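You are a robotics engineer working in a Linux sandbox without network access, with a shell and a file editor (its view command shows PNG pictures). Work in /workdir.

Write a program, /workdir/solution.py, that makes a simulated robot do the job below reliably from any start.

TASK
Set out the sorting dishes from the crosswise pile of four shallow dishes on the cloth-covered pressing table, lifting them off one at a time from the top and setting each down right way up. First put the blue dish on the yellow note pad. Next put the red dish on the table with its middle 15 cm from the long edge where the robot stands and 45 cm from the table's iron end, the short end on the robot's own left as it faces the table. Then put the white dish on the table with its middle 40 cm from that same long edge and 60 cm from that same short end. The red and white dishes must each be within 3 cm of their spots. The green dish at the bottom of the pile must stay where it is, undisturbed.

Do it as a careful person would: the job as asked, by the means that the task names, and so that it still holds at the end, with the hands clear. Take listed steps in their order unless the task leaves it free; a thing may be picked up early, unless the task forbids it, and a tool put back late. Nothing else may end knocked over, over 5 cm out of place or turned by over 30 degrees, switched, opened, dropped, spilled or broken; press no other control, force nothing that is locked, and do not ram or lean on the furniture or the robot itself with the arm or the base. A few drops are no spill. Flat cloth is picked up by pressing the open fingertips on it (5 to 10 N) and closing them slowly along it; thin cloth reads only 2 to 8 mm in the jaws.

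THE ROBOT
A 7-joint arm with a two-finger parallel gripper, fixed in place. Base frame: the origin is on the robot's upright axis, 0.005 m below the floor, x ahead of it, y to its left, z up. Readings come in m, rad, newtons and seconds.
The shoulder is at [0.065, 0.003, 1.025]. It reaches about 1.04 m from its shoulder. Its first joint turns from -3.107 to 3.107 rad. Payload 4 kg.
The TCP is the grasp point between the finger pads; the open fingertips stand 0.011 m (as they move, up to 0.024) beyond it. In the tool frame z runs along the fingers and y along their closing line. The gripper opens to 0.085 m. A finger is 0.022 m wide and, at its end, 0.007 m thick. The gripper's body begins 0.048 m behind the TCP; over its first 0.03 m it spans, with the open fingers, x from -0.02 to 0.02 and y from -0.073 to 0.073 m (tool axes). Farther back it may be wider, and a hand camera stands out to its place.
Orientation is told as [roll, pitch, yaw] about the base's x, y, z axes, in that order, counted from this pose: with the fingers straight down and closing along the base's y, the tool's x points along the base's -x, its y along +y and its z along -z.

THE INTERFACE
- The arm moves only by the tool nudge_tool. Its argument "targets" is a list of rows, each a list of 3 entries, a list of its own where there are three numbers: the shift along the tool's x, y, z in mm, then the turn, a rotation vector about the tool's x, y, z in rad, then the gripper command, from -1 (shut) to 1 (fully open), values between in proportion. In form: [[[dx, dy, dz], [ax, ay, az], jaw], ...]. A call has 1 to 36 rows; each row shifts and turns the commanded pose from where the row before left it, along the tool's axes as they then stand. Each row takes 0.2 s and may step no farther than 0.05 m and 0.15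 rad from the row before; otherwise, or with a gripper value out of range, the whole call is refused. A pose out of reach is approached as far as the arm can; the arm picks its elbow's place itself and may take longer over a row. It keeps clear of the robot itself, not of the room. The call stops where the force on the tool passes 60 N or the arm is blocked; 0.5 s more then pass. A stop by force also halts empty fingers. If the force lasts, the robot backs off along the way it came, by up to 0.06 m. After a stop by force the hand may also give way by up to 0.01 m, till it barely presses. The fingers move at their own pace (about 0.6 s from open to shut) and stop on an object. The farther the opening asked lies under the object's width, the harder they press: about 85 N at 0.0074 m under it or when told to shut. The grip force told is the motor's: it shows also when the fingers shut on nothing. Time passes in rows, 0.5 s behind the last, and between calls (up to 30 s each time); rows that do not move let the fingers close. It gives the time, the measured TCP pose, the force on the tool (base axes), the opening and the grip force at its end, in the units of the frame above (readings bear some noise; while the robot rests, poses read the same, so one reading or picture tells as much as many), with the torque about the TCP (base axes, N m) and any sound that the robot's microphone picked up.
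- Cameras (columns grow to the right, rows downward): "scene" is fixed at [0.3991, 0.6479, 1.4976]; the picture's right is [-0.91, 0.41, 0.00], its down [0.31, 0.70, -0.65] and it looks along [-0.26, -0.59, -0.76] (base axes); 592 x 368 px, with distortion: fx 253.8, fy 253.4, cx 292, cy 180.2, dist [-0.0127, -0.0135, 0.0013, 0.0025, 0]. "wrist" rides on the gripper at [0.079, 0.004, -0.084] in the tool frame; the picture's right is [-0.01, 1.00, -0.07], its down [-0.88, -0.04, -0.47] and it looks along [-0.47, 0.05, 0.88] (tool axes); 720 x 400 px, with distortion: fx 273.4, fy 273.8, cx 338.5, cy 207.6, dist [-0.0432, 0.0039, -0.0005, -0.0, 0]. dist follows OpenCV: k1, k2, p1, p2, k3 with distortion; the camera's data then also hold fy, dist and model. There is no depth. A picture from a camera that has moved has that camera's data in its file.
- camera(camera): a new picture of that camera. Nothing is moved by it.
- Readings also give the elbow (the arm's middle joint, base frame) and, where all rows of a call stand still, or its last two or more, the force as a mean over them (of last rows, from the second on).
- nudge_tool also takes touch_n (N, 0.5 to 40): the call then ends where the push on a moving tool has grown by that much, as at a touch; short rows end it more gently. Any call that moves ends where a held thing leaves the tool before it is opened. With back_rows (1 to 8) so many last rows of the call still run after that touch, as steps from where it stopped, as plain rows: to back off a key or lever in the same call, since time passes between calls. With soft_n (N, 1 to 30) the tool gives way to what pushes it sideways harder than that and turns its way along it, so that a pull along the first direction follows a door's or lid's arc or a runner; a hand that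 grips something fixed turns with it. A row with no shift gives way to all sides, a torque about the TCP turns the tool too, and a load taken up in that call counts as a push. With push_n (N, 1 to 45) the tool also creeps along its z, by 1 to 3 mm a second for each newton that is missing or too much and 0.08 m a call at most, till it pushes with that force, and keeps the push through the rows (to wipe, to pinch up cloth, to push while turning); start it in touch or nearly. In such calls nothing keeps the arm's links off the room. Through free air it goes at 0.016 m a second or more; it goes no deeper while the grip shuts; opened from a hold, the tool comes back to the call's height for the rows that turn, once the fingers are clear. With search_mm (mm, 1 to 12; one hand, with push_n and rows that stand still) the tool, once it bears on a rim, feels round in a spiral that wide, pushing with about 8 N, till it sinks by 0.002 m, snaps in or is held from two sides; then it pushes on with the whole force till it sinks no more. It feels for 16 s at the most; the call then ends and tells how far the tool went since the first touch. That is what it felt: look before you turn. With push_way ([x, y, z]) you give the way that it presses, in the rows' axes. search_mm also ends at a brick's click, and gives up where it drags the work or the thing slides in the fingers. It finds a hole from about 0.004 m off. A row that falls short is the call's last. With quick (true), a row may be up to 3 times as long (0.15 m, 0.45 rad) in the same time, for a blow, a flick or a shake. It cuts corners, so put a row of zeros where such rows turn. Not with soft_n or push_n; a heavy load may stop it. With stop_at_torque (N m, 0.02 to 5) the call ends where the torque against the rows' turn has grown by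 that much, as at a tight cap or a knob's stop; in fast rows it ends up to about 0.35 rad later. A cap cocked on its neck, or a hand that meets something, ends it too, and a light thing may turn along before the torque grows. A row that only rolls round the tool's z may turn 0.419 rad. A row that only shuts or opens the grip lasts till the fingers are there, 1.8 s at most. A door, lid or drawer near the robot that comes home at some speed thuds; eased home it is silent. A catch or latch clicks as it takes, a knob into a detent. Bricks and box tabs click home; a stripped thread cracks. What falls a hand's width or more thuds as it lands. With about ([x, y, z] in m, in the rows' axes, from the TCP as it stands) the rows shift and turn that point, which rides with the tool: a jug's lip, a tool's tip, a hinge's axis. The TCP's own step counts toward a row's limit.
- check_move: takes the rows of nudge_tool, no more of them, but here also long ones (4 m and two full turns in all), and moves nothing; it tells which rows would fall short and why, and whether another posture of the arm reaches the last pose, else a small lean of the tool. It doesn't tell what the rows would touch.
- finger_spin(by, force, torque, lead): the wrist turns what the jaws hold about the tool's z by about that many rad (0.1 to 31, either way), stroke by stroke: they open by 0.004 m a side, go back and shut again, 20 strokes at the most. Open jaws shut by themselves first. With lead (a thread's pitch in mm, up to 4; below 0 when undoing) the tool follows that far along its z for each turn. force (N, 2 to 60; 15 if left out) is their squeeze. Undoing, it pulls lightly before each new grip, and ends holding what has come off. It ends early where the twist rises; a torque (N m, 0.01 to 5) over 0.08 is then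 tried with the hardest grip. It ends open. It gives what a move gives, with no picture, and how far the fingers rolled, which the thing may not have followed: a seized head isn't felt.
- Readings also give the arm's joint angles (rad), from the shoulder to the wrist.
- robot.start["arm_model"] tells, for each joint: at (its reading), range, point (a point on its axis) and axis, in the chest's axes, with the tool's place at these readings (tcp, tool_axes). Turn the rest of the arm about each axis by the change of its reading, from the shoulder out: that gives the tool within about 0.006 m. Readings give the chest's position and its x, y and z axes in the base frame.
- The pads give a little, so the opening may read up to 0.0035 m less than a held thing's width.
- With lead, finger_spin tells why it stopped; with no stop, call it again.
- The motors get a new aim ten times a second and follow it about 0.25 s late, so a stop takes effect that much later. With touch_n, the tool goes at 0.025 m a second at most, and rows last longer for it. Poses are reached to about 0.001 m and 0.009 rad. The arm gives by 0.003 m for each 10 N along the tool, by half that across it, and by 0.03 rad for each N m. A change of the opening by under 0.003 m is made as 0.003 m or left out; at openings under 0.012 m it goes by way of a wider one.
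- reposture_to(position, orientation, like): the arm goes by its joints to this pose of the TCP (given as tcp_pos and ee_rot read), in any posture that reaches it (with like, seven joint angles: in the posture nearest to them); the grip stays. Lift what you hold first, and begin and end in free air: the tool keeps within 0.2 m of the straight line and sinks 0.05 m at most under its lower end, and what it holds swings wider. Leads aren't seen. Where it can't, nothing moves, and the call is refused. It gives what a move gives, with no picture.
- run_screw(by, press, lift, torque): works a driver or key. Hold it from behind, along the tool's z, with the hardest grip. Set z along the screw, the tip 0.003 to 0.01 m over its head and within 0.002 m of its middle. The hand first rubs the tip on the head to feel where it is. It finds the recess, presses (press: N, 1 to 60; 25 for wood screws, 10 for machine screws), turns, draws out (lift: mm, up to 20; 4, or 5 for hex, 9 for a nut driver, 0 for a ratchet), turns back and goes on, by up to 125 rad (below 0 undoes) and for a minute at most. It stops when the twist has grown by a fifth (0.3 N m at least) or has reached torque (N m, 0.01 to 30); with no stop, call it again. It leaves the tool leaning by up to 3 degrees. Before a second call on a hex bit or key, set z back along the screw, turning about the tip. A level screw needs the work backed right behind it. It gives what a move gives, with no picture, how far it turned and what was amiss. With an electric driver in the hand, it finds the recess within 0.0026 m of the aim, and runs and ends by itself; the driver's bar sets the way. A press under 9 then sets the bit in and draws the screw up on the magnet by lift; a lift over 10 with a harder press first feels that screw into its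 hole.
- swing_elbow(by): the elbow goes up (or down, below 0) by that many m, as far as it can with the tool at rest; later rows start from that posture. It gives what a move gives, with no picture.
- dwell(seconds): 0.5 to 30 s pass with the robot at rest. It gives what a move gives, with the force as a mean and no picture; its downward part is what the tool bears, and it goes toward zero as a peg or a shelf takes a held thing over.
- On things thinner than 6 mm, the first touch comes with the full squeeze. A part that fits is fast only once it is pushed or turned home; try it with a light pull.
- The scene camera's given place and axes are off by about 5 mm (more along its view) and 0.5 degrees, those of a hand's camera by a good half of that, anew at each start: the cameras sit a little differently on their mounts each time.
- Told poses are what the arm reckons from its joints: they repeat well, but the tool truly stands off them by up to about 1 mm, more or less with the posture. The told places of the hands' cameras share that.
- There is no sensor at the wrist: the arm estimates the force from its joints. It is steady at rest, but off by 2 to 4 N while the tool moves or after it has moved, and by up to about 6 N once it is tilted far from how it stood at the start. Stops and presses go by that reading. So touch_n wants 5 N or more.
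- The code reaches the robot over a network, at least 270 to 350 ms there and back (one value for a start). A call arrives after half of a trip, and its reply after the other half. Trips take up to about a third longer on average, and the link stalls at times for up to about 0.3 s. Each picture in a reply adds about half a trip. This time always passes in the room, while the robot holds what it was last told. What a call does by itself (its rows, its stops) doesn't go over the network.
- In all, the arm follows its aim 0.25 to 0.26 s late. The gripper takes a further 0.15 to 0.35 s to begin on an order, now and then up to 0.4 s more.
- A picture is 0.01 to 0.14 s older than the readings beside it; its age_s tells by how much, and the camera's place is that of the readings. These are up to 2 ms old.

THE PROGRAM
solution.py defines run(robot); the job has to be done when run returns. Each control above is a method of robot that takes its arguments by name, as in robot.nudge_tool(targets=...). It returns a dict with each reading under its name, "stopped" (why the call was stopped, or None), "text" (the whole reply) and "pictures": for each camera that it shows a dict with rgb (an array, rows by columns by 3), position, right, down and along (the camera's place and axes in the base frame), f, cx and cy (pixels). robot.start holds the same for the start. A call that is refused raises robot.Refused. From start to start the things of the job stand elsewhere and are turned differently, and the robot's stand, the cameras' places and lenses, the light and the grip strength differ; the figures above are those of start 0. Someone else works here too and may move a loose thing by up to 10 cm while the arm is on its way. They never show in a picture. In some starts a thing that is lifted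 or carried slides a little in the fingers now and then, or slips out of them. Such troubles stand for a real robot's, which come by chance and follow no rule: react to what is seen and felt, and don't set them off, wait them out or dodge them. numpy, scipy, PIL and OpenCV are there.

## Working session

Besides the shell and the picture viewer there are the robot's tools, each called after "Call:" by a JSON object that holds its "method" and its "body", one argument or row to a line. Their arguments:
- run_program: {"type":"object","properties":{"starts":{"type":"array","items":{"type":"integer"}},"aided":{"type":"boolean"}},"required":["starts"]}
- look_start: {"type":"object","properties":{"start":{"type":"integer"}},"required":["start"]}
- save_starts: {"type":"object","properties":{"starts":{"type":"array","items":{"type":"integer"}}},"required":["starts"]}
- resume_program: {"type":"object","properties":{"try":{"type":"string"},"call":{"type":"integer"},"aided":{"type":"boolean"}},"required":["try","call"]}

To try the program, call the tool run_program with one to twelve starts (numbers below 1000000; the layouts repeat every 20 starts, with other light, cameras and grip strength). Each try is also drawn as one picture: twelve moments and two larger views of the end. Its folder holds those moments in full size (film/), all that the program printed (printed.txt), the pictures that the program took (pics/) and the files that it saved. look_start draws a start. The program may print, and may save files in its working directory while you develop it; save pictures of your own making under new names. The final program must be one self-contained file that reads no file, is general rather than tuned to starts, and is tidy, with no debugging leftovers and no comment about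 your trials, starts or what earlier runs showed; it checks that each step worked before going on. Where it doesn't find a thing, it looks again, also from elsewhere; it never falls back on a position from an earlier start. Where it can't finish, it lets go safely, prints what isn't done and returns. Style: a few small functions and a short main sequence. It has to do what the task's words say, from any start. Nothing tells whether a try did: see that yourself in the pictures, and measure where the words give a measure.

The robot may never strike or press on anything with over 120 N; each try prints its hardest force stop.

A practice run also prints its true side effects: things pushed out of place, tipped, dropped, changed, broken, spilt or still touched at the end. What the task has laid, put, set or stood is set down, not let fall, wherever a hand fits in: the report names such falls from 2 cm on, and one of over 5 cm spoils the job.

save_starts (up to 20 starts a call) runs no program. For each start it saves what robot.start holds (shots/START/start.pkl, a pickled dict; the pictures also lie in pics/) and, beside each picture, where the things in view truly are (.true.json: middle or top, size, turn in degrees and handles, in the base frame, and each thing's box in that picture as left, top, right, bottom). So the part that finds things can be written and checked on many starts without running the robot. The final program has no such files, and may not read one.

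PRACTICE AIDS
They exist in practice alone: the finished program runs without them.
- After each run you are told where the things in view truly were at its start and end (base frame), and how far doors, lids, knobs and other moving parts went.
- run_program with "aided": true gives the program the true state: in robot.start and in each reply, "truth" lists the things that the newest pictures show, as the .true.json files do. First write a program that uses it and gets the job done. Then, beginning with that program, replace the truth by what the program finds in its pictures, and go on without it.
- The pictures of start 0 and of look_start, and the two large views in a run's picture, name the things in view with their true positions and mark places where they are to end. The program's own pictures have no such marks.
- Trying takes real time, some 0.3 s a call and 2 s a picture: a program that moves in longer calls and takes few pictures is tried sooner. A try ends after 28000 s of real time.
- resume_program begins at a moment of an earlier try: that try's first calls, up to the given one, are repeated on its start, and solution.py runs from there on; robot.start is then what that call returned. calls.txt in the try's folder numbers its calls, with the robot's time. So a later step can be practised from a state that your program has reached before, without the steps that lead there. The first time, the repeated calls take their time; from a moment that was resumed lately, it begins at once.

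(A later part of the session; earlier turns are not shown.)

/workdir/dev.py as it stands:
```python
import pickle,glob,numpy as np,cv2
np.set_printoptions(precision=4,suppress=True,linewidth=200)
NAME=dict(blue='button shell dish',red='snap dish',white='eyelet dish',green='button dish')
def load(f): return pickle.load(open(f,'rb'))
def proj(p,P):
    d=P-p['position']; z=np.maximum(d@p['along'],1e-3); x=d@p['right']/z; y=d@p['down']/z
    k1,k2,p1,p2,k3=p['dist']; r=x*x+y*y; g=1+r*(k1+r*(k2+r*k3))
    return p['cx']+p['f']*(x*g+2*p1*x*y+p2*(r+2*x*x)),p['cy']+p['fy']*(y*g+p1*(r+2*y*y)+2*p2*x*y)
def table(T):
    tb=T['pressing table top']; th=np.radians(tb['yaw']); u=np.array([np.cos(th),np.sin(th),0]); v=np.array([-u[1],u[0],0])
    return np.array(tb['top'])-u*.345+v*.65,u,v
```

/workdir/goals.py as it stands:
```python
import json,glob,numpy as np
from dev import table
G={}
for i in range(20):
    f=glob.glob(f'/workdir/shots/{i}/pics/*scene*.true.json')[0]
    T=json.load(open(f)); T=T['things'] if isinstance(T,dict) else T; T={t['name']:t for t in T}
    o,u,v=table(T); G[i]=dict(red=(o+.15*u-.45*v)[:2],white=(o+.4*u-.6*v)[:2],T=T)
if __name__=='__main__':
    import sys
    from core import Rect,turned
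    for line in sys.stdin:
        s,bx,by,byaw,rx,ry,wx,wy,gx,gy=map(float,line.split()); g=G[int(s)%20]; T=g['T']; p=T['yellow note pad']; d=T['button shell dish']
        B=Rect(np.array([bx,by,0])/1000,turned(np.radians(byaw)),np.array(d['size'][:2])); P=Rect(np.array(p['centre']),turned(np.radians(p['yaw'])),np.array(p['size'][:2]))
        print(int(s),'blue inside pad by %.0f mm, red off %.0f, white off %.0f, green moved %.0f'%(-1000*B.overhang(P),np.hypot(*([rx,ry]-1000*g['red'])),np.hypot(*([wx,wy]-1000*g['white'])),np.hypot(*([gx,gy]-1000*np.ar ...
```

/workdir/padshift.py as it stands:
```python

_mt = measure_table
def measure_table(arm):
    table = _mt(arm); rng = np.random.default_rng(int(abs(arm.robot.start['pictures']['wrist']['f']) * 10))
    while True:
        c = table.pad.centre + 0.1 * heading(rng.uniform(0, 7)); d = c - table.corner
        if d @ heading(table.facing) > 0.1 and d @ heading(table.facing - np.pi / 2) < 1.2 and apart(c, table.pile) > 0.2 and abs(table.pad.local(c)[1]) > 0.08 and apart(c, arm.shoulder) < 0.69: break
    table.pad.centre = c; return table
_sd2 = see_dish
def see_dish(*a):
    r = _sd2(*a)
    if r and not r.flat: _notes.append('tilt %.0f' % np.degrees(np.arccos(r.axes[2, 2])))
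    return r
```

```bash
cd /workdir && for s in 114 54; do echo == $s; awk '/choose_wall \[.red/{c++} c==1' runs/025_start$s/log.txt | cut -c1-260 | grep -v 'fit_rect\|search_rect' | head -26; done
```

```text
== 114
## choose_wall ['red'] [0. 1.]
repost 0 t 107.2 [0.3339, 0.2768, 1.0936] [0.003, -0.005, -2.321] w 0.0852 q [0.744, 0.188, -0.056, 1.494, 0.014, 1.463, 0.019] None
nudge_ 3 t 109.2 [0.3336, 0.276, 1.0356] [-0.002, 0.002, -2.323] w 0.0264 q [0.733, 0.211, -0.063, 1.655, 0.01, 1.274, 0.021] None
view 20 [('button s', [0.624, -0.007, 0.962], 138.0, 0), ('yellow n', [0.635, -0.003, 0.951], -178.0, 0), ('snap dis', [0.362, 0.25, 0.981], 47.0, 0), ('eyelet d', [0.362, 0.25, 0.967], 137.0, 0), ('button d', [0.362, 0.25, 0.954], 47.0, 0), ('wool pre', [0.53
## line_up ['red'] Rect [0.3643 0.249  0.9859] yaw 47.0 tilt 0.0 [0.1287 0.0822]
nudge_ 2 t 111.0 [0.3335, 0.2778, 1.0179] [-0.002, 0.002, -2.323] w 0.0264 q [0.735, 0.227, -0.065, 1.693, 0.014, 1.22, 0.016] None
nudge_ 22 t 116.3 [0.3339, 0.2777, 1.0005] [-0.002, 0.002, -2.323] w 0.0264 q [0.735, 0.244, -0.066, 1.731, 0.016, 1.166, 0.014] stopped in row 22: the force on the tool changed by as much as was asked; the commanded pose now lies on the row's line, as far alo
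nudge_ 1 t 117.3 [0.3342, 0.2763, 1.0018] [0.045, -0.002, -2.325] w 0.0264 q [0.768, 0.244, -0.066, 1.728, 0.066, 1.175, -0.04] None
nudge_ 1 t 119.0 [0.3343, 0.2764, 1.0018] [0.044, -0.002, -2.323] w 0.0029 q [0.768, 0.244, -0.066, 1.728, 0.065, 1.175, -0.04] None
nudge_ 3 t 120.4 [0.3342, 0.2768, 1.0177] [0.044, -0.002, -2.323] w 0.0029 q [0.766, 0.229, -0.068, 1.693, 0.063, 1.223, -0.037] None
## pick_up [] True
nudge_ 17 t 123.9 [0.1332, 0.4371, 0.9967] [0.014, 0.0, -2.32] w 0.0 q [1.243, 0.382, -0.239, 1.559, 0.106, 1.22, -0.681] stopped in row 14: the held thing left the tool; the commanded pose is now the measured one
## carry ['red'] None
nudge_ 1 t 125.4 [0.1328, 0.437, 0.9963] [0.012, 0.0, -2.318] w 0.026 q [1.241, 0.382, -0.239, 1.56, 0.103, 1.218, -0.677] None
nudge_ 3 t 126.8 [0.1326, 0.4368, 1.0271] [0.011, 0.0, -2.318] w 0.026 q [1.239, 0.358, -0.244, 1.492, 0.096, 1.307, -0.67] None
nudge_ 3 t 128.8 [0.1325, 0.4364, 1.0933] [0.011, 0.0, -2.318] w 0.0852 q [1.239, 0.33, -0.25, 1.318, 0.089, 1.511, -0.66] None
reposture_to REFUSED it found no way there; nothing moved {'position': [0.10598692266983421, 0.38754071866771433, 1.107571698523995], 'orientation': [0.0, 0.06897703982343772, -1.7006620965738495], 'like': [1.4527945614226234, 0.13206979552572629, 0.0, 1.51968
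repost 0 t 132.2 [0.1517, 0.5529, 1.0933] [0.0, 0.203, -1.735] w 0.0852 q [1.391, 0.454, -0.024, 1.138, 0.012, 1.347, -0.005] None
reposture_to REFUSED it found no way there; nothing moved {'position': [0.10598692266983421, 0.38754071866771433, 1.107571698523995], 'orientation': [0.0, 0.06897703982343772, -1.7006620965738495], 'like': [1.4527945614226234, 0.13206979552572629, 0.0, 1.51968
nudge_ 6 t 135.0 [0.1051, 0.3878, 1.1075] [0.0, 0.072, -1.7] w 0.0852 q [1.297, 0.138, -0.183, 1.518, 0.028, 1.417, -0.038] None
view 21 [('button s', [0.624, -0.007, 0.962], 138.0, 0), ('yellow n', [0.635, -0.003, 0.951], -178.0, 0), ('snap dis', [0.199, 0.378, 0.954], 47.0, 0), ('eyelet d', [0.362, 0.25, 0.967], 137.0, 0), ('button d', [0.362, 0.25, 0.954], 47.0, 0), ('wool pre', [0.5
repost 0 t 137.2 [0.1948, 0.3661, 1.1073] [-0.002, 0.068, -1.936] w 0.0852 q [1.222, 0.134, 0.01, 1.52, -0.003, 1.421, -0.005] None
view 22 [('button s', [0.624, -0.007, 0.962], 138.0, 0), ('yellow n', [0.635, -0.003, 0.951], -178.0, 0), ('snap dis', [0.199, 0.378, 0.954], 47.0, 0), ('eyelet d', [0.362, 0.25, 0.967], 137.0, 0), ('button d', [0.362, 0.25, 0.954], 47.0, 0), ('wool pre', [0.5
## see_dish ['red'] Rect [0.202  0.3772 0.9582] yaw 47.1 tilt 0.0 [0.1292 0.0822]
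== 54
## choose_wall ['red'] [0. 1.]
repost 0 t 104.8 [0.3376, 0.2786, 1.0968] [0.006, -0.004, -2.318] w 0.0852 q [0.756, 0.195, -0.042, 1.475, 0.014, 1.475, 0.026] None
nudge_ 4 t 106.9 [0.338, 0.2785, 1.0343] [0.004, -0.004, -2.318] w 0.0256 q [0.747, 0.227, -0.049, 1.639, 0.016, 1.281, 0.023] None
view 20 [('button s', [0.631, -0.014, 0.962], 137.0, 0), ('yellow n', [0.635, -0.003, 0.951], -178.0, 0), ('snap dis', [0.362, 0.25, 0.981], 47.0, 0), ('eyelet d', [0.362, 0.25, 0.967], 137.0, 0), ('button d', [0.362, 0.25, 0.954], 47.0, 0)]
## line_up ['red'] Rect [0.3689 0.2508 0.9883] yaw 47.1 tilt 0.0 [0.1306 0.0838]
nudge_ 2 t 108.7 [0.3385, 0.2792, 1.0173] [0.004, -0.005, -2.318] w 0.0256 q [0.745, 0.243, -0.051, 1.676, 0.017, 1.229, 0.021] None
nudge_ 22 t 113.9 [0.3384, 0.2793, 1.0004] [0.006, -0.004, -2.318] w 0.0256 q [0.745, 0.257, -0.054, 1.714, 0.019, 1.176, 0.019] stopped in row 22: the force on the tool changed by as much as was asked; the commanded pose now lies on the row's line, as far alo
nudge_ 1 t 115.0 [0.3384, 0.2792, 1.0016] [0.038, 0.007, -2.318] w 0.0256 q [0.771, 0.248, -0.054, 1.723, 0.056, 1.166, -0.023] None
nudge_ 1 t 116.4 [0.3384, 0.2792, 1.0018] [0.038, 0.007, -2.318] w 0.0028 q [0.771, 0.248, -0.054, 1.723, 0.056, 1.166, -0.021] None
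nudge_ 3 t 117.8 [0.3383, 0.2788, 1.0173] [0.038, 0.007, -2.318] w 0.0028 q [0.77, 0.232, -0.056, 1.688, 0.054, 1.215, -0.019] None
## pick_up [] True
nudge_ 17 t 122.1 [0.0831, 0.4801, 0.9995] [0.0, 0.002, -2.323] w 0.0 q [1.367, 0.461, -0.241, 1.429, 0.113, 1.265, -0.799] None
## carry ['red'] None
nudge_ 1 t 123.5 [0.0833, 0.4802, 0.9989] [-0.011, 0.0, -2.323] w 0.026 q [1.358, 0.457, -0.244, 1.436, 0.105, 1.255, -0.791] None
nudge_ 3 t 124.9 [0.0839, 0.4797, 1.0299] [-0.011, 0.0, -2.323] w 0.026 q [1.356, 0.435, -0.248, 1.368, 0.099, 1.344, -0.784] None
nudge_ 3 t 126.9 [0.0844, 0.4789, 1.0986] [-0.009, 0.007, -2.323] w 0.0852 q [1.365, 0.41, -0.251, 1.185, 0.098, 1.548, -0.778] None
reposture_to REFUSED it found no way there; nothing moved {'position': [0.06790782042023227, 0.4231438612957499, 1.10823718203947], 'orientation': [0.0, 0.13119530428874526, -1.5796433602416657], 'like': [1.5510694058247398, 0.16543003692653713, 0.0, 1.4845129
repost 0 t 130.4 [0.0885, 0.559, 1.0985] [0.002, 0.197, -1.625] w 0.0852 q [1.506, 0.456, -0.021, 1.119, 0.012, 1.372, -0.01] None
reposture_to REFUSED it found no way there; nothing moved {'position': [0.06790782042023227, 0.4231438612957499, 1.10823718203947], 'orientation': [0.0, 0.13119530428874526, -1.5796433602416657], 'like': [1.5510694058247398, 0.16543003692653713, 0.0, 1.4845129
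nudge_ 5 t 134.0 [0.0678, 0.4233, 1.1077] [-0.002, 0.13, -1.578] w 0.0852 q [1.321, 0.182, -0.281, 1.475, 0.054, 1.363, -0.038] None
view 21 [('button s', [0.631, -0.014, 0.962], 137.0, 0), ('yellow n', [0.635, -0.003, 0.951], -178.0, 0), ('snap dis', [0.11, 0.448, 0.954], 47.0, 0), ('eyelet d', [0.362, 0.25, 0.967], 137.0, 0), ('button d', [0.362, 0.25, 0.954], 47.0, 0)]
repost 0 t 136.2 [0.1601, 0.4124, 1.1082] [-0.003, 0.129, -1.796] w 0.0852 q [1.29, 0.171, -0.044, 1.478, 0.003, 1.363, 0.012] None
view 22 [('button s', [0.631, -0.014, 0.962], 137.0, 0), ('yellow n', [0.635, -0.003, 0.951], -178.0, 0), ('snap dis', [0.11, 0.448, 0.954], 47.0, 0), ('eyelet d', [0.362, 0.25, 0.967], 137.0, 0), ('button d', [0.362, 0.25, 0.954], 47.0, 0)]
## see_dish ['red'] Rect [0.1139 0.4517 0.9615] yaw 46.8 tilt 0.0 [0.1303 0.0832]
```

```bash
cd /workdir && cat core.py suffix.py padshift.py > solution.py
```

```text
(no output)
```

Call:
{"method": "run_program", "body": {
  "starts": [62,71],
  "aided": true
}}

```text
start 62: the program ran to its end; ended at 267 s after 132 calls; force stops 0; side effects: none; picture: runs/026_start62/film.png
truly, at the start (base frame, m): button shell dish middle [0.398, 0.246, 1.0], turned 129.0 degrees; yellow note pad middle [0.622, 0.081, 0.956], turned 118.0 degrees; snap dish middle [0.398, 0.246, 0.986], turned 39.0 degrees; pressing table top top [0.459, 0.449, 0.952], turned 39.0 degrees; eyelet dish middle [0.398, 0.246, 0.972], turned 129.0 degrees; button dish middle [0.398, 0.246, 0.959], turned 39.0 degrees
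truly, at the end (base frame, m): button shell dish middle [0.613, 0.095, 0.966], turned 97.0 degrees; yellow note pad middle [0.622, 0.081, 0.956], turned 118.0 degrees; snap dish middle [0.181, 0.477, 0.959], turned 39.0 degrees; pressing table top top [0.459, 0.449, 0.952], turned 39.0 degrees; eyelet dish middle [0.466, 0.518, 0.959], turned 141.0 degrees; pearl button middle [0.354, 0.236, 0.957], turned 39.0 degrees; pearl button middle [0.385, 0.261, 0.957], turned 39.0 degrees; pearl button middle [0.417, 0.286, 0.957], turned 39.0 degrees; button dish middle [0.398, 0.246, 0.959], turned 39.0 degrees; pearl button middle [0.379, 0.205, 0.957], turned 39.0 degrees; pearl button middle [0.41, 0.23, 0.957], turned 39.0 degrees; pearl button middle [0.442, 0.255, 0.957], turned 39.0 degrees
truly, parts that move: table iron steam key slides from 0 (shut) to 4 (open) mm: -0 at the start, -0 to -0 on the way, -0 at the end
The blue, red and white dishes are in their places.
[41] 0 []
red [-3.  3.] white [-6.  1.] blue -36 green 0.0 pad 0

start 71: the program ran to its end; ended at 314 s after 154 calls; force stops 0; side effects: none; picture: runs/026_start71/film.png
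truly, at the start (base frame, m): button shell dish middle [0.374, 0.232, 1.004], turned 136.0 degrees; yellow note pad middle [0.724, 0.039, 0.958], turned 171.0 degrees; snap dish middle [0.374, 0.232, 0.99], turned 46.0 degrees; pressing table top top [0.409, 0.441, 0.954], turned 46.0 degrees; eyelet dish middle [0.374, 0.232, 0.976], turned 136.0 degrees; button dish middle [0.374, 0.232, 0.961], turned 46.0 degrees
truly, at the end (base frame, m): button shell dish middle [0.723, 0.038, 0.969], turned 93.0 degrees; yellow note pad middle [0.724, 0.039, 0.958], turned 171.0 degrees; snap dish middle [0.128, 0.432, 0.961], turned 47.0 degrees; pressing table top top [0.409, 0.441, 0.954], turned 46.0 degrees; eyelet dish middle [0.412, 0.508, 0.961], turned 135.0 degrees; pearl button middle [0.332, 0.217, 0.96], turned 46.0 degrees; pearl button middle [0.36, 0.246, 0.96], turned 46.0 degrees; pearl button middle [0.388, 0.275, 0.96], turned 46.0 degrees; button dish middle [0.374, 0.232, 0.961], turned 46.0 degrees; pearl button middle [0.361, 0.189, 0.96], turned 46.0 degrees; pearl button middle [0.389, 0.218, 0.96], turned 46.0 degrees; pearl button middle [0.416, 0.247, 0.96], turned 46.0 degrees
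truly, parts that move: table iron steam key slides from 0 (shut) to 4 (open) mm: -0 at the start, -0 to -0 on the way, -0 at the end
The white dish left the fingers on the way and is fetched again.
The blue, red and white dishes are in their places.
[41] 7 ['stopped in row 15: the held thing left the to']
red [-7.  4.] white [-5.  6.] blue -28 green 0.0 pad 0
```

```bash
cd /workdir && cp core.py solution.py && grep -nE "open\(|pickle|truth|import " solution.py
```

```text
6:from dataclasses import dataclass
8:import cv2
9:import numpy as np
10:from scipy.optimize import least_squares
11:from scipy.spatial.transform import Rotation
12:from scipy.stats import siegelslopes
```

Call:
{"method": "run_program", "body": {
  "starts": [200,201,202,203,204,205,206,207,208,209]
}}

```text
start 200: the program ran to its end; ended at 210 s after 105 calls; force stops 0; side effects: none; picture: runs/027_start200/film.png
truly, at the start (base frame, m): button shell dish middle [0.397, 0.313, 0.999], turned 141.0 degrees; yellow note pad middle [0.734, 0.031, 0.954], turned 52.0 degrees; snap dish middle [0.397, 0.313, 0.985], turned 51.0 degrees; pressing table top top [0.414, 0.524, 0.95], turned 51.0 degrees; eyelet dish middle [0.397, 0.313, 0.971], turned 141.0 degrees; button dish middle [0.397, 0.313, 0.957], turned 51.0 degrees
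truly, at the end (base frame, m): button shell dish middle [0.745, 0.038, 0.966], turned 94.0 degrees; yellow note pad middle [0.734, 0.031, 0.954], turned 52.0 degrees; snap dish middle [0.132, 0.496, 0.957], turned 51.0 degrees; pressing table top top [0.414, 0.524, 0.95], turned 51.0 degrees; eyelet dish middle [0.411, 0.595, 0.957], turned 150.0 degrees; pearl button middle [0.356, 0.295, 0.956], turned 51.0 degrees; pearl button middle [0.381, 0.326, 0.956], turned 51.0 degrees; pearl button middle [0.406, 0.357, 0.956], turned 51.0 degrees; button dish middle [0.397, 0.313, 0.957], turned 51.0 degrees; pearl button middle [0.387, 0.269, 0.956], turned 51.0 degrees; pearl button middle [0.412, 0.3, 0.956], turned 51.0 degrees; pearl button middle [0.437, 0.331, 0.956], turned 51.0 degrees
truly, parts that move: table iron steam key slides from 0 (shut) to 4 (open) mm: -0 at the start, -0 to -0 on the way, -0 at the end
The blue, red and white dishes are in their places.

start 201: the program ran to its end; ended at 212 s after 102 calls; force stops 0; side effects: none; picture: runs/027_start201/film.png
truly, at the start (base frame, m): button shell dish middle [0.437, -0.03, 0.985], turned 94.0 degrees; yellow note pad middle [0.575, -0.338, 0.94], turned 50.0 degrees; snap dish middle [0.437, -0.03, 0.971], turned 4.0 degrees; pressing table top top [0.602, 0.103, 0.936], turned 4.0 degrees; eyelet dish middle [0.437, -0.03, 0.957], turned 94.0 degrees; button dish middle [0.437, -0.03, 0.943], turned 4.0 degrees; pencil middle [0.681, -0.111, 0.94], turned 4.0 degrees
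truly, at the end (base frame, m): button shell dish middle [0.585, -0.335, 0.951], turned 95.0 degrees; yellow note pad middle [0.575, -0.338, 0.94], turned 50.0 degrees; snap dish middle [0.387, 0.289, 0.943], turned 4.0 degrees; pressing table top top [0.602, 0.103, 0.936], turned 4.0 degrees; eyelet dish middle [0.65, 0.156, 0.943], turned 95.0 degrees; pearl button middle [0.396, -0.013, 0.942], turned 4.0 degrees; pearl button middle [0.435, -0.01, 0.942], turned 4.0 degrees; pearl button middle [0.475, -0.007, 0.942], turned 4.0 degrees; button dish middle [0.437, -0.03, 0.943], turned 4.0 degrees; pearl button middle [0.399, -0.053, 0.942], turned 4.0 degrees; pearl button middle [0.438, -0.05, 0.942], turned 4.0 degrees; pearl button middle [0.478, -0.047, 0.942], turned 4.0 degrees
The blue, red and white dishes are in their places.

start 202: the program ran to its end; ended at 200 s after 102 calls; force stops 0; side effects: none; picture: runs/027_start202/film.png
truly, at the start (base frame, m): button shell dish middle [0.398, 0.246, 1.0], turned 129.0 degrees; yellow note pad middle [0.622, 0.081, 0.956], turned 118.0 degrees; snap dish middle [0.398, 0.246, 0.986], turned 39.0 degrees; pressing table top top [0.459, 0.449, 0.952], turned 39.0 degrees; eyelet dish middle [0.398, 0.246, 0.972], turned 129.0 degrees; button dish middle [0.398, 0.246, 0.959], turned 39.0 degrees
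truly, at the end (base frame, m): button shell dish middle [0.62, 0.085, 0.966], turned 129.0 degrees; yellow note pad middle [0.622, 0.081, 0.956], turned 118.0 degrees; snap dish middle [0.179, 0.478, 0.959], turned 39.0 degrees; pressing table top top [0.459, 0.449, 0.952], turned 39.0 degrees; eyelet dish middle [0.472, 0.518, 0.959], turned 142.0 degrees; pearl button middle [0.354, 0.236, 0.957], turned 39.0 degrees; pearl button middle [0.385, 0.261, 0.957], turned 39.0 degrees; pearl button middle [0.417, 0.286, 0.957], turned 39.0 degrees; button dish middle [0.398, 0.246, 0.959], turned 39.0 degrees; pearl button middle [0.379, 0.205, 0.957], turned 39.0 degrees; pearl button middle [0.411, 0.23, 0.957], turned 39.0 degrees; pearl button middle [0.442, 0.255, 0.957], turned 39.0 degrees
truly, parts that move: table iron steam key slides from 0 (shut) to 4 (open) mm: -0 at the start, -0 to -0 on the way, -0 at the end
The blue, red and white dishes are in their places.

start 203: the program ran to its end; ended at 205 s after 105 calls; force stops 0; side effects: none; picture: runs/027_start203/film.png
truly, at the start (base frame, m): button shell dish middle [0.363, 0.293, 0.993], turned 141.0 degrees; yellow note pad middle [0.699, 0.225, 0.95], turned 112.0 degrees; snap dish middle [0.363, 0.293, 0.98], turned 51.0 degrees; pressing table top top [0.381, 0.505, 0.946], turned 51.0 degrees; eyelet dish middle [0.363, 0.293, 0.966], turned 141.0 degrees; button dish middle [0.363, 0.293, 0.953], turned 51.0 degrees
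truly, at the end (base frame, m): button shell dish middle [0.704, 0.235, 0.96], turned 110.0 degrees; yellow note pad middle [0.699, 0.225, 0.95], turned 112.0 degrees; snap dish middle [0.102, 0.478, 0.953], turned 50.0 degrees; pressing table top top [0.381, 0.505, 0.946], turned 51.0 degrees; eyelet dish middle [0.379, 0.576, 0.953], turned 151.0 degrees; pearl button middle [0.323, 0.275, 0.951], turned 51.0 degrees; pearl button middle [0.348, 0.306, 0.951], turned 51.0 degrees; pearl button middle [0.373, 0.337, 0.951], turned 51.0 degrees; button dish middle [0.363, 0.293, 0.953], turned 51.0 degrees; pearl button middle [0.354, 0.25, 0.951], turned 51.0 degrees; pearl button middle [0.379, 0.281, 0.951], turned 51.0 degrees; pearl button middle [0.404, 0.312, 0.951], turned 51.0 degrees; table iron steam key middle [0.196, 0.832, 1.103], slid to -0.0 (shut 0.0, open 0.004)
truly, parts that move: table iron steam key slides from 0 (shut) to 4 (open) mm: -0 at the start, -0 to -0 on the way, -0 at the end
The blue, red and white dishes are in their places.

start 204: the program ran to its end; ended at 212 s after 102 calls; force stops 0; side effects: none; picture: runs/027_start204/film.png
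truly, at the start (base frame, m): button shell dish middle [0.373, 0.232, 1.0], turned 130.0 degrees; yellow note pad middle [0.732, 0.065, 0.954], turned -31.0 degrees; snap dish middle [0.373, 0.232, 0.986], turned 40.0 degrees; pressing table top top [0.431, 0.436, 0.95], turned 40.0 degrees; eyelet dish middle [0.373, 0.232, 0.972], turned 130.0 degrees; pearl button middle [0.329, 0.222, 0.956], turned 40.0 degrees; button dish middle [0.373, 0.232, 0.957], turned 40.0 degrees
truly, at the end (base frame, m): button shell dish middle [0.742, 0.06, 0.966], turned 95.0 degrees; yellow note pad middle [0.732, 0.065, 0.954], turned -31.0 degrees; snap dish middle [0.153, 0.459, 0.957], turned 39.0 degrees; pressing table top top [0.431, 0.436, 0.95], turned 40.0 degrees; eyelet dish middle [0.445, 0.498, 0.957], turned 129.0 degrees; pearl button middle [0.36, 0.248, 0.956], turned 40.0 degrees; pearl button middle [0.329, 0.222, 0.956], turned 40.0 degrees; pearl button middle [0.391, 0.273, 0.956], turned 40.0 degrees; button dish middle [0.373, 0.232, 0.957], turned 40.0 degrees; pearl button middle [0.385, 0.217, 0.956], turned 40.0 degrees; pearl button middle [0.355, 0.191, 0.956], turned 40.0 degrees; pearl button middle [0.416, 0.242, 0.956], turned 40.0 degrees
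truly, parts that move: table iron steam key slides from 0 (shut) to 4 (open) mm: -0 at the start, -0 to -0 on the way, -0 at the end
The blue, red and white dishes are in their places.

start 205: the program ran to its end; ended at 226 s after 108 calls; force stops 0; side effects: none; picture: runs/027_start205/film.png
truly, at the start (base frame, m): button shell dish middle [0.341, 0.263, 0.994], turned 140.0 degrees; yellow note pad middle [0.581, 0.077, 0.95], turned -52.0 degrees; snap dish middle [0.341, 0.263, 0.98], turned 50.0 degrees; pressing table top top [0.361, 0.474, 0.946], turned 50.0 degrees; eyelet dish middle [0.341, 0.263, 0.967], turned 140.0 degrees; pearl button middle [0.3, 0.245, 0.952], turned 50.0 degrees; button dish middle [0.341, 0.263, 0.953], turned 50.0 degrees
truly, at the end (base frame, m): button shell dish middle [0.589, 0.069, 0.961], turned 140.0 degrees; yellow note pad middle [0.581, 0.077, 0.95], turned -52.0 degrees; snap dish middle [0.082, 0.452, 0.953], turned 50.0 degrees; pressing table top top [0.361, 0.474, 0.946], turned 50.0 degrees; eyelet dish middle [0.357, 0.548, 0.953], turned 140.0 degrees; pearl button middle [0.326, 0.276, 0.952], turned 50.0 degrees; pearl button middle [0.3, 0.245, 0.952], turned 50.0 degrees; pearl button middle [0.351, 0.306, 0.952], turned 50.0 degrees; button dish middle [0.341, 0.263, 0.953], turned 50.0 degrees; pearl button middle [0.356, 0.25, 0.952], turned 50.0 degrees; pearl button middle [0.331, 0.219, 0.952], turned 50.0 degrees; pearl button middle [0.382, 0.281, 0.952], turned 50.0 degrees
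The blue, red and white dishes are in their places.

start 206: the program ran to its end; ended at 213 s after 102 calls; force stops 0; side effects: none; picture: runs/027_start206/film.png
truly, at the start (base frame, m): button shell dish middle [0.462, 0.234, 0.998], turned 133.0 degrees; yellow note pad middle [0.741, -0.077, 0.953], turned -156.0 degrees; snap dish middle [0.462, 0.234, 0.984], turned 43.0 degrees; pressing table top top [0.509, 0.441, 0.949], turned 43.0 degrees; eyelet dish middle [0.462, 0.234, 0.97], turned 133.0 degrees; pearl button middle [0.446, 0.192, 0.954], turned 43.0 degrees; pearl button middle [0.419, 0.221, 0.954], turned 43.0 degrees; button dish middle [0.462, 0.234, 0.956], turned 43.0 degrees
truly, at the end (base frame, m): button shell dish middle [0.733, -0.084, 0.964], turned 83.0 degrees; yellow note pad middle [0.741, -0.077, 0.953], turned -156.0 degrees; snap dish middle [0.227, 0.454, 0.956], turned 42.0 degrees; pressing table top top [0.509, 0.441, 0.949], turned 43.0 degrees; eyelet dish middle [0.514, 0.511, 0.956], turned 139.0 degrees; pearl button middle [0.419, 0.221, 0.954], turned 43.0 degrees; pearl button middle [0.448, 0.248, 0.954], turned 43.0 degrees; pearl button middle [0.478, 0.276, 0.954], turned 43.0 degrees; button dish middle [0.462, 0.234, 0.956], turned 43.0 degrees; pearl button middle [0.446, 0.192, 0.954], turned 43.0 degrees; pearl button middle [0.476, 0.219, 0.954], turned 43.0 degrees; pearl button middle [0.505, 0.246, 0.954], turned 43.0 degrees
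The blue, red and white dishes are in their places.

start 207: the program ran to its end; ended at 209 s after 102 calls; force stops 0; side effects: none; picture: runs/027_start207/film.png
truly, at the start (base frame, m): button shell dish middle [0.464, 0.224, 0.986], turned 131.0 degrees; yellow note pad middle [0.702, -0.079, 0.94], turned -64.0 degrees; snap dish middle [0.464, 0.224, 0.971], turned 41.0 degrees; pressing table top top [0.517, 0.43, 0.936], turned 41.0 degrees; eyelet dish middle [0.464, 0.224, 0.957], turned 131.0 degrees; pearl button middle [0.421, 0.213, 0.941], turned 41.0 degrees; button dish middle [0.464, 0.224, 0.943], turned 41.0 degrees; pearl button middle [0.447, 0.183, 0.941], turned 41.0 degrees
truly, at the end (base frame, m): button shell dish middle [0.71, -0.091, 0.951], turned 82.0 degrees; yellow note pad middle [0.702, -0.079, 0.94], turned -64.0 degrees; snap dish middle [0.236, 0.449, 0.943], turned 41.0 degrees; pressing table top top [0.517, 0.43, 0.936], turned 41.0 degrees; eyelet dish middle [0.525, 0.502, 0.943], turned 137.0 degrees; pearl button middle [0.421, 0.213, 0.941], turned 41.0 degrees; pearl button middle [0.451, 0.239, 0.941], turned 41.0 degrees; pearl button middle [0.481, 0.266, 0.941], turned 41.0 degrees; button dish middle [0.464, 0.224, 0.943], turned 41.0 degrees; pearl button middle [0.448, 0.183, 0.941], turned 41.0 degrees; pearl button middle [0.478, 0.209, 0.941], turned 41.0 degrees; pearl button middle [0.508, 0.236, 0.941], turned 41.0 degrees
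The blue, red and white dishes are in their places.

start 208: the program ran to its end; ended at 205 s after 101 calls; force stops 0; side effects: none; picture: runs/027_start208/film.png
truly, at the start (base frame, m): button shell dish middle [0.356, 0.257, 0.99], turned 133.0 degrees; yellow note pad middle [0.685, 0.027, 0.947], turned -124.0 degrees; snap dish middle [0.356, 0.257, 0.977], turned 43.0 degrees; pressing table top top [0.403, 0.464, 0.943], turned 43.0 degrees; eyelet dish middle [0.356, 0.257, 0.963], turned 133.0 degrees; button dish middle [0.356, 0.257, 0.95], turned 43.0 degrees; pencil middle [0.575, 0.323, 0.946], turned 43.0 degrees
truly, at the end (base frame, m): button shell dish middle [0.686, 0.015, 0.957], turned 133.0 degrees; yellow note pad middle [0.685, 0.027, 0.947], turned -124.0 degrees; snap dish middle [0.118, 0.48, 0.95], turned 43.0 degrees; pressing table top top [0.403, 0.464, 0.943], turned 43.0 degrees; eyelet dish middle [0.409, 0.538, 0.95], turned 133.0 degrees; pearl button middle [0.313, 0.244, 0.948], turned 43.0 degrees; pearl button middle [0.342, 0.271, 0.948], turned 43.0 degrees; pearl button middle [0.372, 0.299, 0.948], turned 43.0 degrees; button dish middle [0.356, 0.257, 0.95], turned 43.0 degrees; pearl button middle [0.34, 0.215, 0.948], turned 43.0 degrees; pearl button middle [0.369, 0.242, 0.948], turned 43.0 degrees; pearl button middle [0.399, 0.269, 0.948], turned 43.0 degrees; table iron steam key middle [0.266, 0.814, 1.1], slid to -0.0 (shut 0.0, open 0.004)
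truly, parts that move: table iron steam key slides from 0 (shut) to 4 (open) mm: -0 at the start, -0 to -0 on the way, -0 at the end
The blue, red and white dishes are in their places.

start 209: the program ran to its end; ended at 217 s after 111 calls; force stops 0; side effects: none; picture: runs/027_start209/film.png
truly, at the start (base frame, m): button shell dish middle [0.375, 0.237, 0.997], turned 139.0 degrees; yellow note pad middle [0.601, 0.011, 0.953], turned -103.0 degrees; snap dish middle [0.375, 0.237, 0.983], turned 49.0 degrees; pressing table top top [0.4, 0.448, 0.949], turned 49.0 degrees; eyelet dish middle [0.375, 0.237, 0.969], turned 139.0 degrees; button dish middle [0.375, 0.237, 0.956], turned 49.0 degrees
truly, at the end (base frame, m): button shell dish middle [0.601, 0.001, 0.964], turned 139.0 degrees; yellow note pad middle [0.601, 0.011, 0.953], turned -103.0 degrees; snap dish middle [0.119, 0.432, 0.956], turned 48.0 degrees; pressing table top top [0.4, 0.448, 0.949], turned 49.0 degrees; eyelet dish middle [0.399, 0.52, 0.956], turned 138.0 degrees; pearl button middle [0.333, 0.22, 0.954], turned 49.0 degrees; pearl button middle [0.36, 0.251, 0.954], turned 49.0 degrees; pearl button middle [0.386, 0.281, 0.954], turned 49.0 degrees; button dish middle [0.375, 0.237, 0.956], turned 49.0 degrees; pearl button middle [0.364, 0.194, 0.954], turned 49.0 degrees; pearl button middle [0.39, 0.224, 0.954], turned 49.0 degrees; pearl button middle [0.416, 0.254, 0.954], turned 49.0 degrees
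The blue, red and white dishes are in their places.
```

Call:
{"method": "run_program", "body": {
  "starts": [210,211,212,213,214,215,216,217,218,219]
}}

```text
start 210: the program ran to its end; ended at 232 s after 114 calls; force stops 0; side effects: none; picture: runs/028_start210/film.png
truly, at the start (base frame, m): button shell dish middle [0.303, 0.303, 1.004], turned 142.0 degrees; yellow note pad middle [0.556, 0.118, 0.957], turned -27.0 degrees; snap dish middle [0.303, 0.303, 0.989], turned 52.0 degrees; pressing table top top [0.317, 0.515, 0.953], turned 52.0 degrees; eyelet dish middle [0.303, 0.303, 0.975], turned 142.0 degrees; button dish middle [0.303, 0.303, 0.96], turned 52.0 degrees; pencil middle [0.564, 0.473, 0.956], turned 52.0 degrees
truly, at the end (base frame, m): button shell dish middle [0.566, 0.111, 0.968], turned 141.0 degrees; yellow note pad middle [0.556, 0.118, 0.957], turned -27.0 degrees; snap dish middle [0.044, 0.482, 0.96], turned 51.0 degrees; pressing table top top [0.317, 0.515, 0.953], turned 52.0 degrees; eyelet dish middle [0.316, 0.583, 0.96], turned 142.0 degrees; pearl button middle [0.288, 0.316, 0.958], turned 52.0 degrees; pearl button middle [0.263, 0.285, 0.958], turned 52.0 degrees; pearl button middle [0.312, 0.347, 0.958], turned 52.0 degrees; button dish middle [0.303, 0.304, 0.96], turned 52.0 degrees; pearl button middle [0.319, 0.291, 0.958], turned 52.0 degrees; pearl button middle [0.294, 0.26, 0.958], turned 52.0 degrees; pearl button middle [0.344, 0.323, 0.958], turned 52.0 degrees
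truly, parts that move: table iron steam key slides from 0 (shut) to 4 (open) mm: -0 at the start, -0 to -0 on the way, -0 at the end
The blue, red and white dishes are in their places.

start 211: the program ran to its end; ended at 222 s after 111 calls; force stops 0; side effects: none; picture: runs/028_start211/film.png
truly, at the start (base frame, m): button shell dish middle [0.374, 0.232, 1.004], turned 136.0 degrees; yellow note pad middle [0.724, 0.039, 0.958], turned 171.0 degrees; snap dish middle [0.374, 0.232, 0.99], turned 46.0 degrees; pressing table top top [0.409, 0.441, 0.954], turned 46.0 degrees; eyelet dish middle [0.374, 0.232, 0.976], turned 136.0 degrees; button dish middle [0.374, 0.232, 0.961], turned 46.0 degrees
truly, at the end (base frame, m): button shell dish middle [0.716, 0.039, 0.969], turned 94.0 degrees; yellow note pad middle [0.724, 0.039, 0.958], turned 171.0 degrees; snap dish middle [0.127, 0.435, 0.961], turned 47.0 degrees; pressing table top top [0.409, 0.441, 0.954], turned 46.0 degrees; eyelet dish middle [0.414, 0.512, 0.961], turned 136.0 degrees; pearl button middle [0.332, 0.217, 0.96], turned 46.0 degrees; pearl button middle [0.36, 0.246, 0.96], turned 46.0 degrees; pearl button middle [0.388, 0.274, 0.96], turned 46.0 degrees; button dish middle [0.374, 0.232, 0.961], turned 46.0 degrees; pearl button middle [0.361, 0.189, 0.96], turned 46.0 degrees; pearl button middle [0.389, 0.218, 0.96], turned 46.0 degrees; pearl button middle [0.416, 0.247, 0.96], turned 46.0 degrees
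truly, parts that move: table iron steam key slides from 0 (shut) to 4 (open) mm: -0 at the start, -0 to -0 on the way, -0 at the end
The blue, red and white dishes are in their places.

start 212: the program ran to its end; ended at 224 s after 108 calls; force stops 0; side effects: none; picture: runs/028_start212/film.png
truly, at the start (base frame, m): button shell dish middle [0.339, 0.244, 0.991], turned 133.0 degrees; yellow note pad middle [0.6, -0.023, 0.947], turned 25.0 degrees; snap dish middle [0.339, 0.244, 0.977], turned 43.0 degrees; pressing table top top [0.384, 0.451, 0.943], turned 43.0 degrees; eyelet dish middle [0.339, 0.244, 0.963], turned 133.0 degrees; button dish middle [0.339, 0.244, 0.95], turned 43.0 degrees
truly, at the end (base frame, m): button shell dish middle [0.612, -0.021, 0.957], turned 133.0 degrees; yellow note pad middle [0.6, -0.023, 0.947], turned 25.0 degrees; snap dish middle [0.102, 0.462, 0.95], turned 43.0 degrees; pressing table top top [0.384, 0.451, 0.943], turned 43.0 degrees; eyelet dish middle [0.389, 0.522, 0.95], turned 133.0 degrees; pearl button middle [0.296, 0.231, 0.948], turned 43.0 degrees; pearl button middle [0.325, 0.258, 0.948], turned 43.0 degrees; pearl button middle [0.354, 0.286, 0.948], turned 43.0 degrees; button dish middle [0.339, 0.244, 0.95], turned 43.0 degrees; pearl button middle [0.323, 0.202, 0.948], turned 43.0 degrees; pearl button middle [0.352, 0.229, 0.948], turned 43.0 degrees; pearl button middle [0.381, 0.257, 0.948], turned 43.0 degrees
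The blue, red and white dishes are in their places.

start 213: the program ran to its end; ended at 201 s after 101 calls; force stops 0; side effects: none; picture: runs/028_start213/film.png
truly, at the start (base frame, m): button shell dish middle [0.372, 0.292, 0.984], turned 137.0 degrees; yellow note pad middle [0.523, 0.091, 0.942], turned -3.0 degrees; snap dish middle [0.372, 0.292, 0.971], turned 47.0 degrees; pressing table top top [0.404, 0.502, 0.938], turned 47.0 degrees; eyelet dish middle [0.372, 0.292, 0.958], turned 137.0 degrees; button dish middle [0.372, 0.292, 0.945], turned 47.0 degrees
truly, at the end (base frame, m): button shell dish middle [0.531, 0.087, 0.952], turned 137.0 degrees; yellow note pad middle [0.523, 0.091, 0.942], turned -3.0 degrees; snap dish middle [0.123, 0.491, 0.945], turned 47.0 degrees; pressing table top top [0.404, 0.502, 0.938], turned 47.0 degrees; eyelet dish middle [0.402, 0.572, 0.945], turned 149.0 degrees; pearl button middle [0.331, 0.277, 0.943], turned 47.0 degrees; pearl button middle [0.358, 0.306, 0.943], turned 47.0 degrees; pearl button middle [0.385, 0.335, 0.943], turned 47.0 degrees; button dish middle [0.372, 0.292, 0.945], turned 47.0 degrees; pearl button middle [0.36, 0.249, 0.943], turned 47.0 degrees; pearl button middle [0.387, 0.279, 0.943], turned 47.0 degrees; pearl button middle [0.414, 0.308, 0.943], turned 47.0 degrees
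truly, parts that move: table iron steam key slides from 0 (shut) to 4 (open) mm: -0 at the start, -0 to -0 on the way, -0 at the end
The blue, red and white dishes are in their places.

start 214: the program ran to its end; ended at 224 s after 107 calls; force stops 0; side effects: none; picture: runs/028_start214/film.png
truly, at the start (base frame, m): button shell dish middle [0.362, 0.25, 0.995], turned 137.0 degrees; yellow note pad middle [0.635, -0.003, 0.951], turned -178.0 degrees; snap dish middle [0.362, 0.25, 0.981], turned 47.0 degrees; pressing table top top [0.393, 0.46, 0.947], turned 47.0 degrees; eyelet dish middle [0.362, 0.25, 0.967], turned 137.0 degrees; button dish middle [0.362, 0.25, 0.954], turned 47.0 degrees
truly, at the end (base frame, m): button shell dish middle [0.627, -0.003, 0.962], turned 138.0 degrees; yellow note pad middle [0.635, -0.003, 0.951], turned -178.0 degrees; snap dish middle [0.111, 0.452, 0.954], turned 47.0 degrees; pressing table top top [0.393, 0.46, 0.947], turned 47.0 degrees; eyelet dish middle [0.389, 0.533, 0.954], turned 138.0 degrees; pearl button middle [0.32, 0.234, 0.952], turned 47.0 degrees; pearl button middle [0.347, 0.264, 0.952], turned 47.0 degrees; pearl button middle [0.375, 0.293, 0.952], turned 47.0 degrees; button dish middle [0.362, 0.25, 0.954], turned 47.0 degrees; pearl button middle [0.35, 0.207, 0.952], turned 47.0 degrees; pearl button middle [0.377, 0.236, 0.952], turned 47.0 degrees; pearl button middle [0.404, 0.266, 0.952], turned 47.0 degrees; table iron steam key middle [0.229, 0.798, 1.104], slid to -0.0 (shut 0.0, open 0.004)
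truly, parts that move: table iron steam key slides from 0 (shut) to 4 (open) mm: -0 at the start, -0 to -0 on the way, -0 at the end
The blue, red and white dishes are in their places.

start 215: the program ran to its end; ended at 221 s after 108 calls; force stops 0; side effects: none; picture: runs/028_start215/film.png
truly, at the start (base frame, m): button shell dish middle [0.345, 0.234, 0.989], turned 132.0 degrees; yellow note pad middle [0.701, 0.186, 0.944], turned -152.0 degrees; snap dish middle [0.345, 0.234, 0.975], turned 42.0 degrees; pressing table top top [0.395, 0.441, 0.94], turned 42.0 degrees; eyelet dish middle [0.345, 0.234, 0.961], turned 132.0 degrees; button dish middle [0.345, 0.234, 0.947], turned 42.0 degrees; pencil middle [0.642, 0.367, 0.943], turned 42.0 degrees
truly, at the end (base frame, m): button shell dish middle [0.697, 0.178, 0.954], turned 106.0 degrees; yellow note pad middle [0.701, 0.186, 0.944], turned -152.0 degrees; snap dish middle [0.111, 0.455, 0.947], turned 42.0 degrees; pressing table top top [0.395, 0.441, 0.94], turned 42.0 degrees; eyelet dish middle [0.404, 0.512, 0.947], turned 133.0 degrees; pearl button middle [0.332, 0.249, 0.945], turned 42.0 degrees; pearl button middle [0.361, 0.276, 0.945], turned 42.0 degrees; button dish middle [0.345, 0.234, 0.947], turned 42.0 degrees; pearl button middle [0.358, 0.219, 0.945], turned 42.0 degrees; pearl button middle [0.388, 0.246, 0.945], turned 42.0 degrees
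The blue, red and white dishes are in their places.

start 216: the program ran to its end; ended at 218 s after 108 calls; force stops 0; side effects: none; picture: runs/028_start216/film.png
truly, at the start (base frame, m): button shell dish middle [0.369, 0.224, 0.999], turned 130.0 degrees; yellow note pad middle [0.684, 0.035, 0.952], turned 73.0 degrees; snap dish middle [0.369, 0.224, 0.984], turned 40.0 degrees; pressing table top top [0.424, 0.428, 0.948], turned 40.0 degrees; eyelet dish middle [0.369, 0.224, 0.97], turned 130.0 degrees; button dish middle [0.369, 0.224, 0.956], turned 40.0 degrees
truly, at the end (base frame, m): button shell dish middle [0.69, 0.048, 0.964], turned 131.0 degrees; yellow note pad middle [0.684, 0.035, 0.952], turned 73.0 degrees; snap dish middle [0.146, 0.454, 0.956], turned 40.0 degrees; pressing table top top [0.424, 0.428, 0.948], turned 40.0 degrees; eyelet dish middle [0.434, 0.501, 0.956], turned 131.0 degrees; pearl button middle [0.356, 0.239, 0.954], turned 40.0 degrees; pearl button middle [0.325, 0.213, 0.954], turned 40.0 degrees; pearl button middle [0.386, 0.265, 0.954], turned 40.0 degrees; button dish middle [0.369, 0.224, 0.956], turned 40.0 degrees; pearl button middle [0.382, 0.208, 0.954], turned 40.0 degrees; pearl button middle [0.351, 0.182, 0.954], turned 40.0 degrees; pearl button middle [0.412, 0.234, 0.954], turned 40.0 degrees
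The blue, red and white dishes are in their places.

start 217: the program ran to its end; ended at 217 s after 110 calls; force stops 0; side effects: none; picture: runs/028_start217/film.png
truly, at the start (base frame, m): button shell dish middle [0.359, 0.246, 1.0], turned 138.0 degrees; yellow note pad middle [0.616, 0.093, 0.955], turned -28.0 degrees; snap dish middle [0.359, 0.246, 0.986], turned 48.0 degrees; pressing table top top [0.388, 0.456, 0.951], turned 48.0 degrees; eyelet dish middle [0.359, 0.246, 0.972], turned 138.0 degrees; pearl button middle [0.347, 0.203, 0.957], turned 48.0 degrees; pearl button middle [0.317, 0.23, 0.957], turned 48.0 degrees; button dish middle [0.359, 0.246, 0.958], turned 48.0 degrees
truly, at the end (base frame, m): button shell dish middle [0.624, 0.088, 0.966], turned 138.0 degrees; yellow note pad middle [0.616, 0.093, 0.955], turned -28.0 degrees; snap dish middle [0.106, 0.443, 0.958], turned 48.0 degrees; pressing table top top [0.388, 0.456, 0.951], turned 48.0 degrees; eyelet dish middle [0.385, 0.528, 0.958], turned 138.0 degrees; pearl button middle [0.344, 0.26, 0.957], turned 48.0 degrees; pearl button middle [0.317, 0.23, 0.957], turned 48.0 degrees; pearl button middle [0.371, 0.289, 0.957], turned 48.0 degrees; button dish middle [0.359, 0.246, 0.958], turned 48.0 degrees; pearl button middle [0.374, 0.233, 0.957], turned 48.0 degrees; pearl button middle [0.347, 0.203, 0.957], turned 48.0 degrees; pearl button middle [0.401, 0.262, 0.957], turned 48.0 degrees
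truly, parts that move: water spray bottle trigger turns from 0 (shut) to 20 (open) degrees: -0 at the start, -0 to -0 on the way, -0 at the end; table iron steam key slides from 0 (shut) to 4 (open) mm: -0 at the start, -0 to -0 on the way, -0 at the end
The blue, red and white dishes are in their places.

start 218: the program ran to its end; ended at 228 s after 111 calls; force stops 0; side effects: none; picture: runs/028_start218/film.png
truly, at the start (base frame, m): button shell dish middle [0.364, 0.19, 0.987], turned 130.0 degrees; yellow note pad middle [0.634, -0.094, 0.945], turned 59.0 degrees; snap dish middle [0.364, 0.19, 0.974], turned 40.0 degrees; pressing table top top [0.421, 0.394, 0.94], turned 40.0 degrees; eyelet dish middle [0.364, 0.19, 0.96], turned 130.0 degrees; button dish middle [0.364, 0.19, 0.947], turned 40.0 degrees
truly, at the end (base frame, m): button shell dish middle [0.635, -0.087, 0.955], turned 129.0 degrees; yellow note pad middle [0.634, -0.094, 0.945], turned 59.0 degrees; snap dish middle [0.146, 0.416, 0.947], turned 39.0 degrees; pressing table top top [0.421, 0.394, 0.94], turned 40.0 degrees; eyelet dish middle [0.433, 0.459, 0.947], turned 129.0 degrees; pearl button middle [0.32, 0.179, 0.946], turned 40.0 degrees; pearl button middle [0.351, 0.205, 0.946], turned 40.0 degrees; pearl button middle [0.382, 0.231, 0.946], turned 40.0 degrees; button dish middle [0.364, 0.19, 0.947], turned 40.0 degrees; pearl button middle [0.346, 0.149, 0.946], turned 40.0 degrees; pearl button middle [0.377, 0.174, 0.946], turned 40.0 degrees; pearl button middle [0.407, 0.2, 0.946], turned 40.0 degrees
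The blue, red and white dishes are in their places.

start 219: the program ran to its end; ended at 204 s after 105 calls; force stops 0; side effects: none; picture: runs/028_start219/film.png
truly, at the start (base frame, m): button shell dish middle [0.349, 0.34, 0.986], turned 140.0 degrees; yellow note pad middle [0.543, 0.186, 0.94], turned -16.0 degrees; snap dish middle [0.349, 0.34, 0.972], turned 50.0 degrees; pressing table top top [0.369, 0.551, 0.936], turned 50.0 degrees; eyelet dish middle [0.349, 0.34, 0.958], turned 140.0 degrees; button dish middle [0.349, 0.34, 0.943], turned 50.0 degrees
truly, at the end (base frame, m): button shell dish middle [0.551, 0.184, 0.951], turned 140.0 degrees; yellow note pad middle [0.543, 0.186, 0.94], turned -16.0 degrees; snap dish middle [0.091, 0.526, 0.943], turned 50.0 degrees; pressing table top top [0.369, 0.551, 0.936], turned 50.0 degrees; eyelet dish middle [0.365, 0.62, 0.943], turned 154.0 degrees; pearl button middle [0.309, 0.322, 0.942], turned 50.0 degrees; pearl button middle [0.334, 0.353, 0.942], turned 50.0 degrees; pearl button middle [0.36, 0.384, 0.942], turned 50.0 degrees; button dish middle [0.349, 0.34, 0.943], turned 50.0 degrees; pearl button middle [0.339, 0.297, 0.942], turned 50.0 degrees; pearl button middle [0.365, 0.327, 0.942], turned 50.0 degrees; pearl button middle [0.39, 0.358, 0.942], turned 50.0 degrees
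truly, parts that move: table iron steam key slides from 0 (shut) to 4 (open) mm: -0 at the start, -0 to -0 on the way, -0 at the end
The blue, red and white dishes are in their places.
```

```bash
cd /workdir && python goals.py <<EOF
200 745 38 94 132 496 411 595 397 313
201 585 -335 95 387 289 650 156 437 -30
202 620 85 129 179 478 472 518 398 246
203 704 235 110 102 478 379 576 363 293
204 742 60 95 153 459 445 498 373 232
205 589 69 140 82 452 357 548 341 263
206 733 -84 83 227 454 514 511 462 234
207 710 -91 82 236 449 525 502 464 224
208 686 15 133 118 480 409 538 356 257
209 601 1 139 119 432 399 520 375 237
210 566 111 141 44 482 316 583 303 304
211 716 39 94 127 435 414 512 374 232
212 612 -21 133 102 462 389 522 339 244
213 531 87 137 123 491 402 572 372 292
214 627 -3 138 111 452 389 533 362 250
215 697 178 106 111 455 404 512 345 234
216 690 48 131 146 454 434 501 369 224
217 624 88 138 106 443 385 528 359 246
218 635 -87 129 146 416 433 459 364 190
219 551 184 140 91 526 365 620 349 340
EOF
cmp core.py solution.py && cmp solution.py runs/028_start219/solution.py && echo same; grep -n "#" solution.py | grep -iE "start|trial|run " ; cat runs/02[78]_start2*/printed.txt | sort | uniq -c
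```

```text
200 blue inside pad by 28 mm, red off 4, white off 3, green moved 0
201 blue inside pad by 18 mm, red off 7, white off 3, green moved 0
202 blue inside pad by 47 mm, red off 5, white off 5, green moved 0
203 blue inside pad by 45 mm, red off 2, white off 4, green moved 0
204 blue inside pad by 32 mm, red off 5, white off 12, green moved 0
205 blue inside pad by 49 mm, red off 1, white off 1, green moved 0
206 blue inside pad by 28 mm, red off 3, white off 4, green moved 0
207 blue inside pad by 36 mm, red off 5, white off 2, green moved 0
208 blue inside pad by 21 mm, red off 7, white off 0, green moved 0
209 blue inside pad by 34 mm, red off 2, white off 2, green moved 0
210 blue inside pad by 40 mm, red off 4, white off 7, green moved 1
211 blue inside pad by 27 mm, red off 5, white off 4, green moved 0
212 blue inside pad by 21 mm, red off 4, white off 3, green moved 0
213 blue inside pad by 20 mm, red off 5, white off 5, green moved 0
214 blue inside pad by 37 mm, red off 3, white off 5, green moved 0
215 blue inside pad by 24 mm, red off 7, white off 3, green moved 0
216 blue inside pad by 26 mm, red off 2, white off 1, green moved 1
217 blue inside pad by 48 mm, red off 3, white off 4, green moved 0
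218 blue inside pad by 28 mm, red off 7, white off 9, green moved 1
219 blue inside pad by 36 mm, red off 4, white off 5, green moved 0
same
     20 The blue, red and white dishes are in their places.
```

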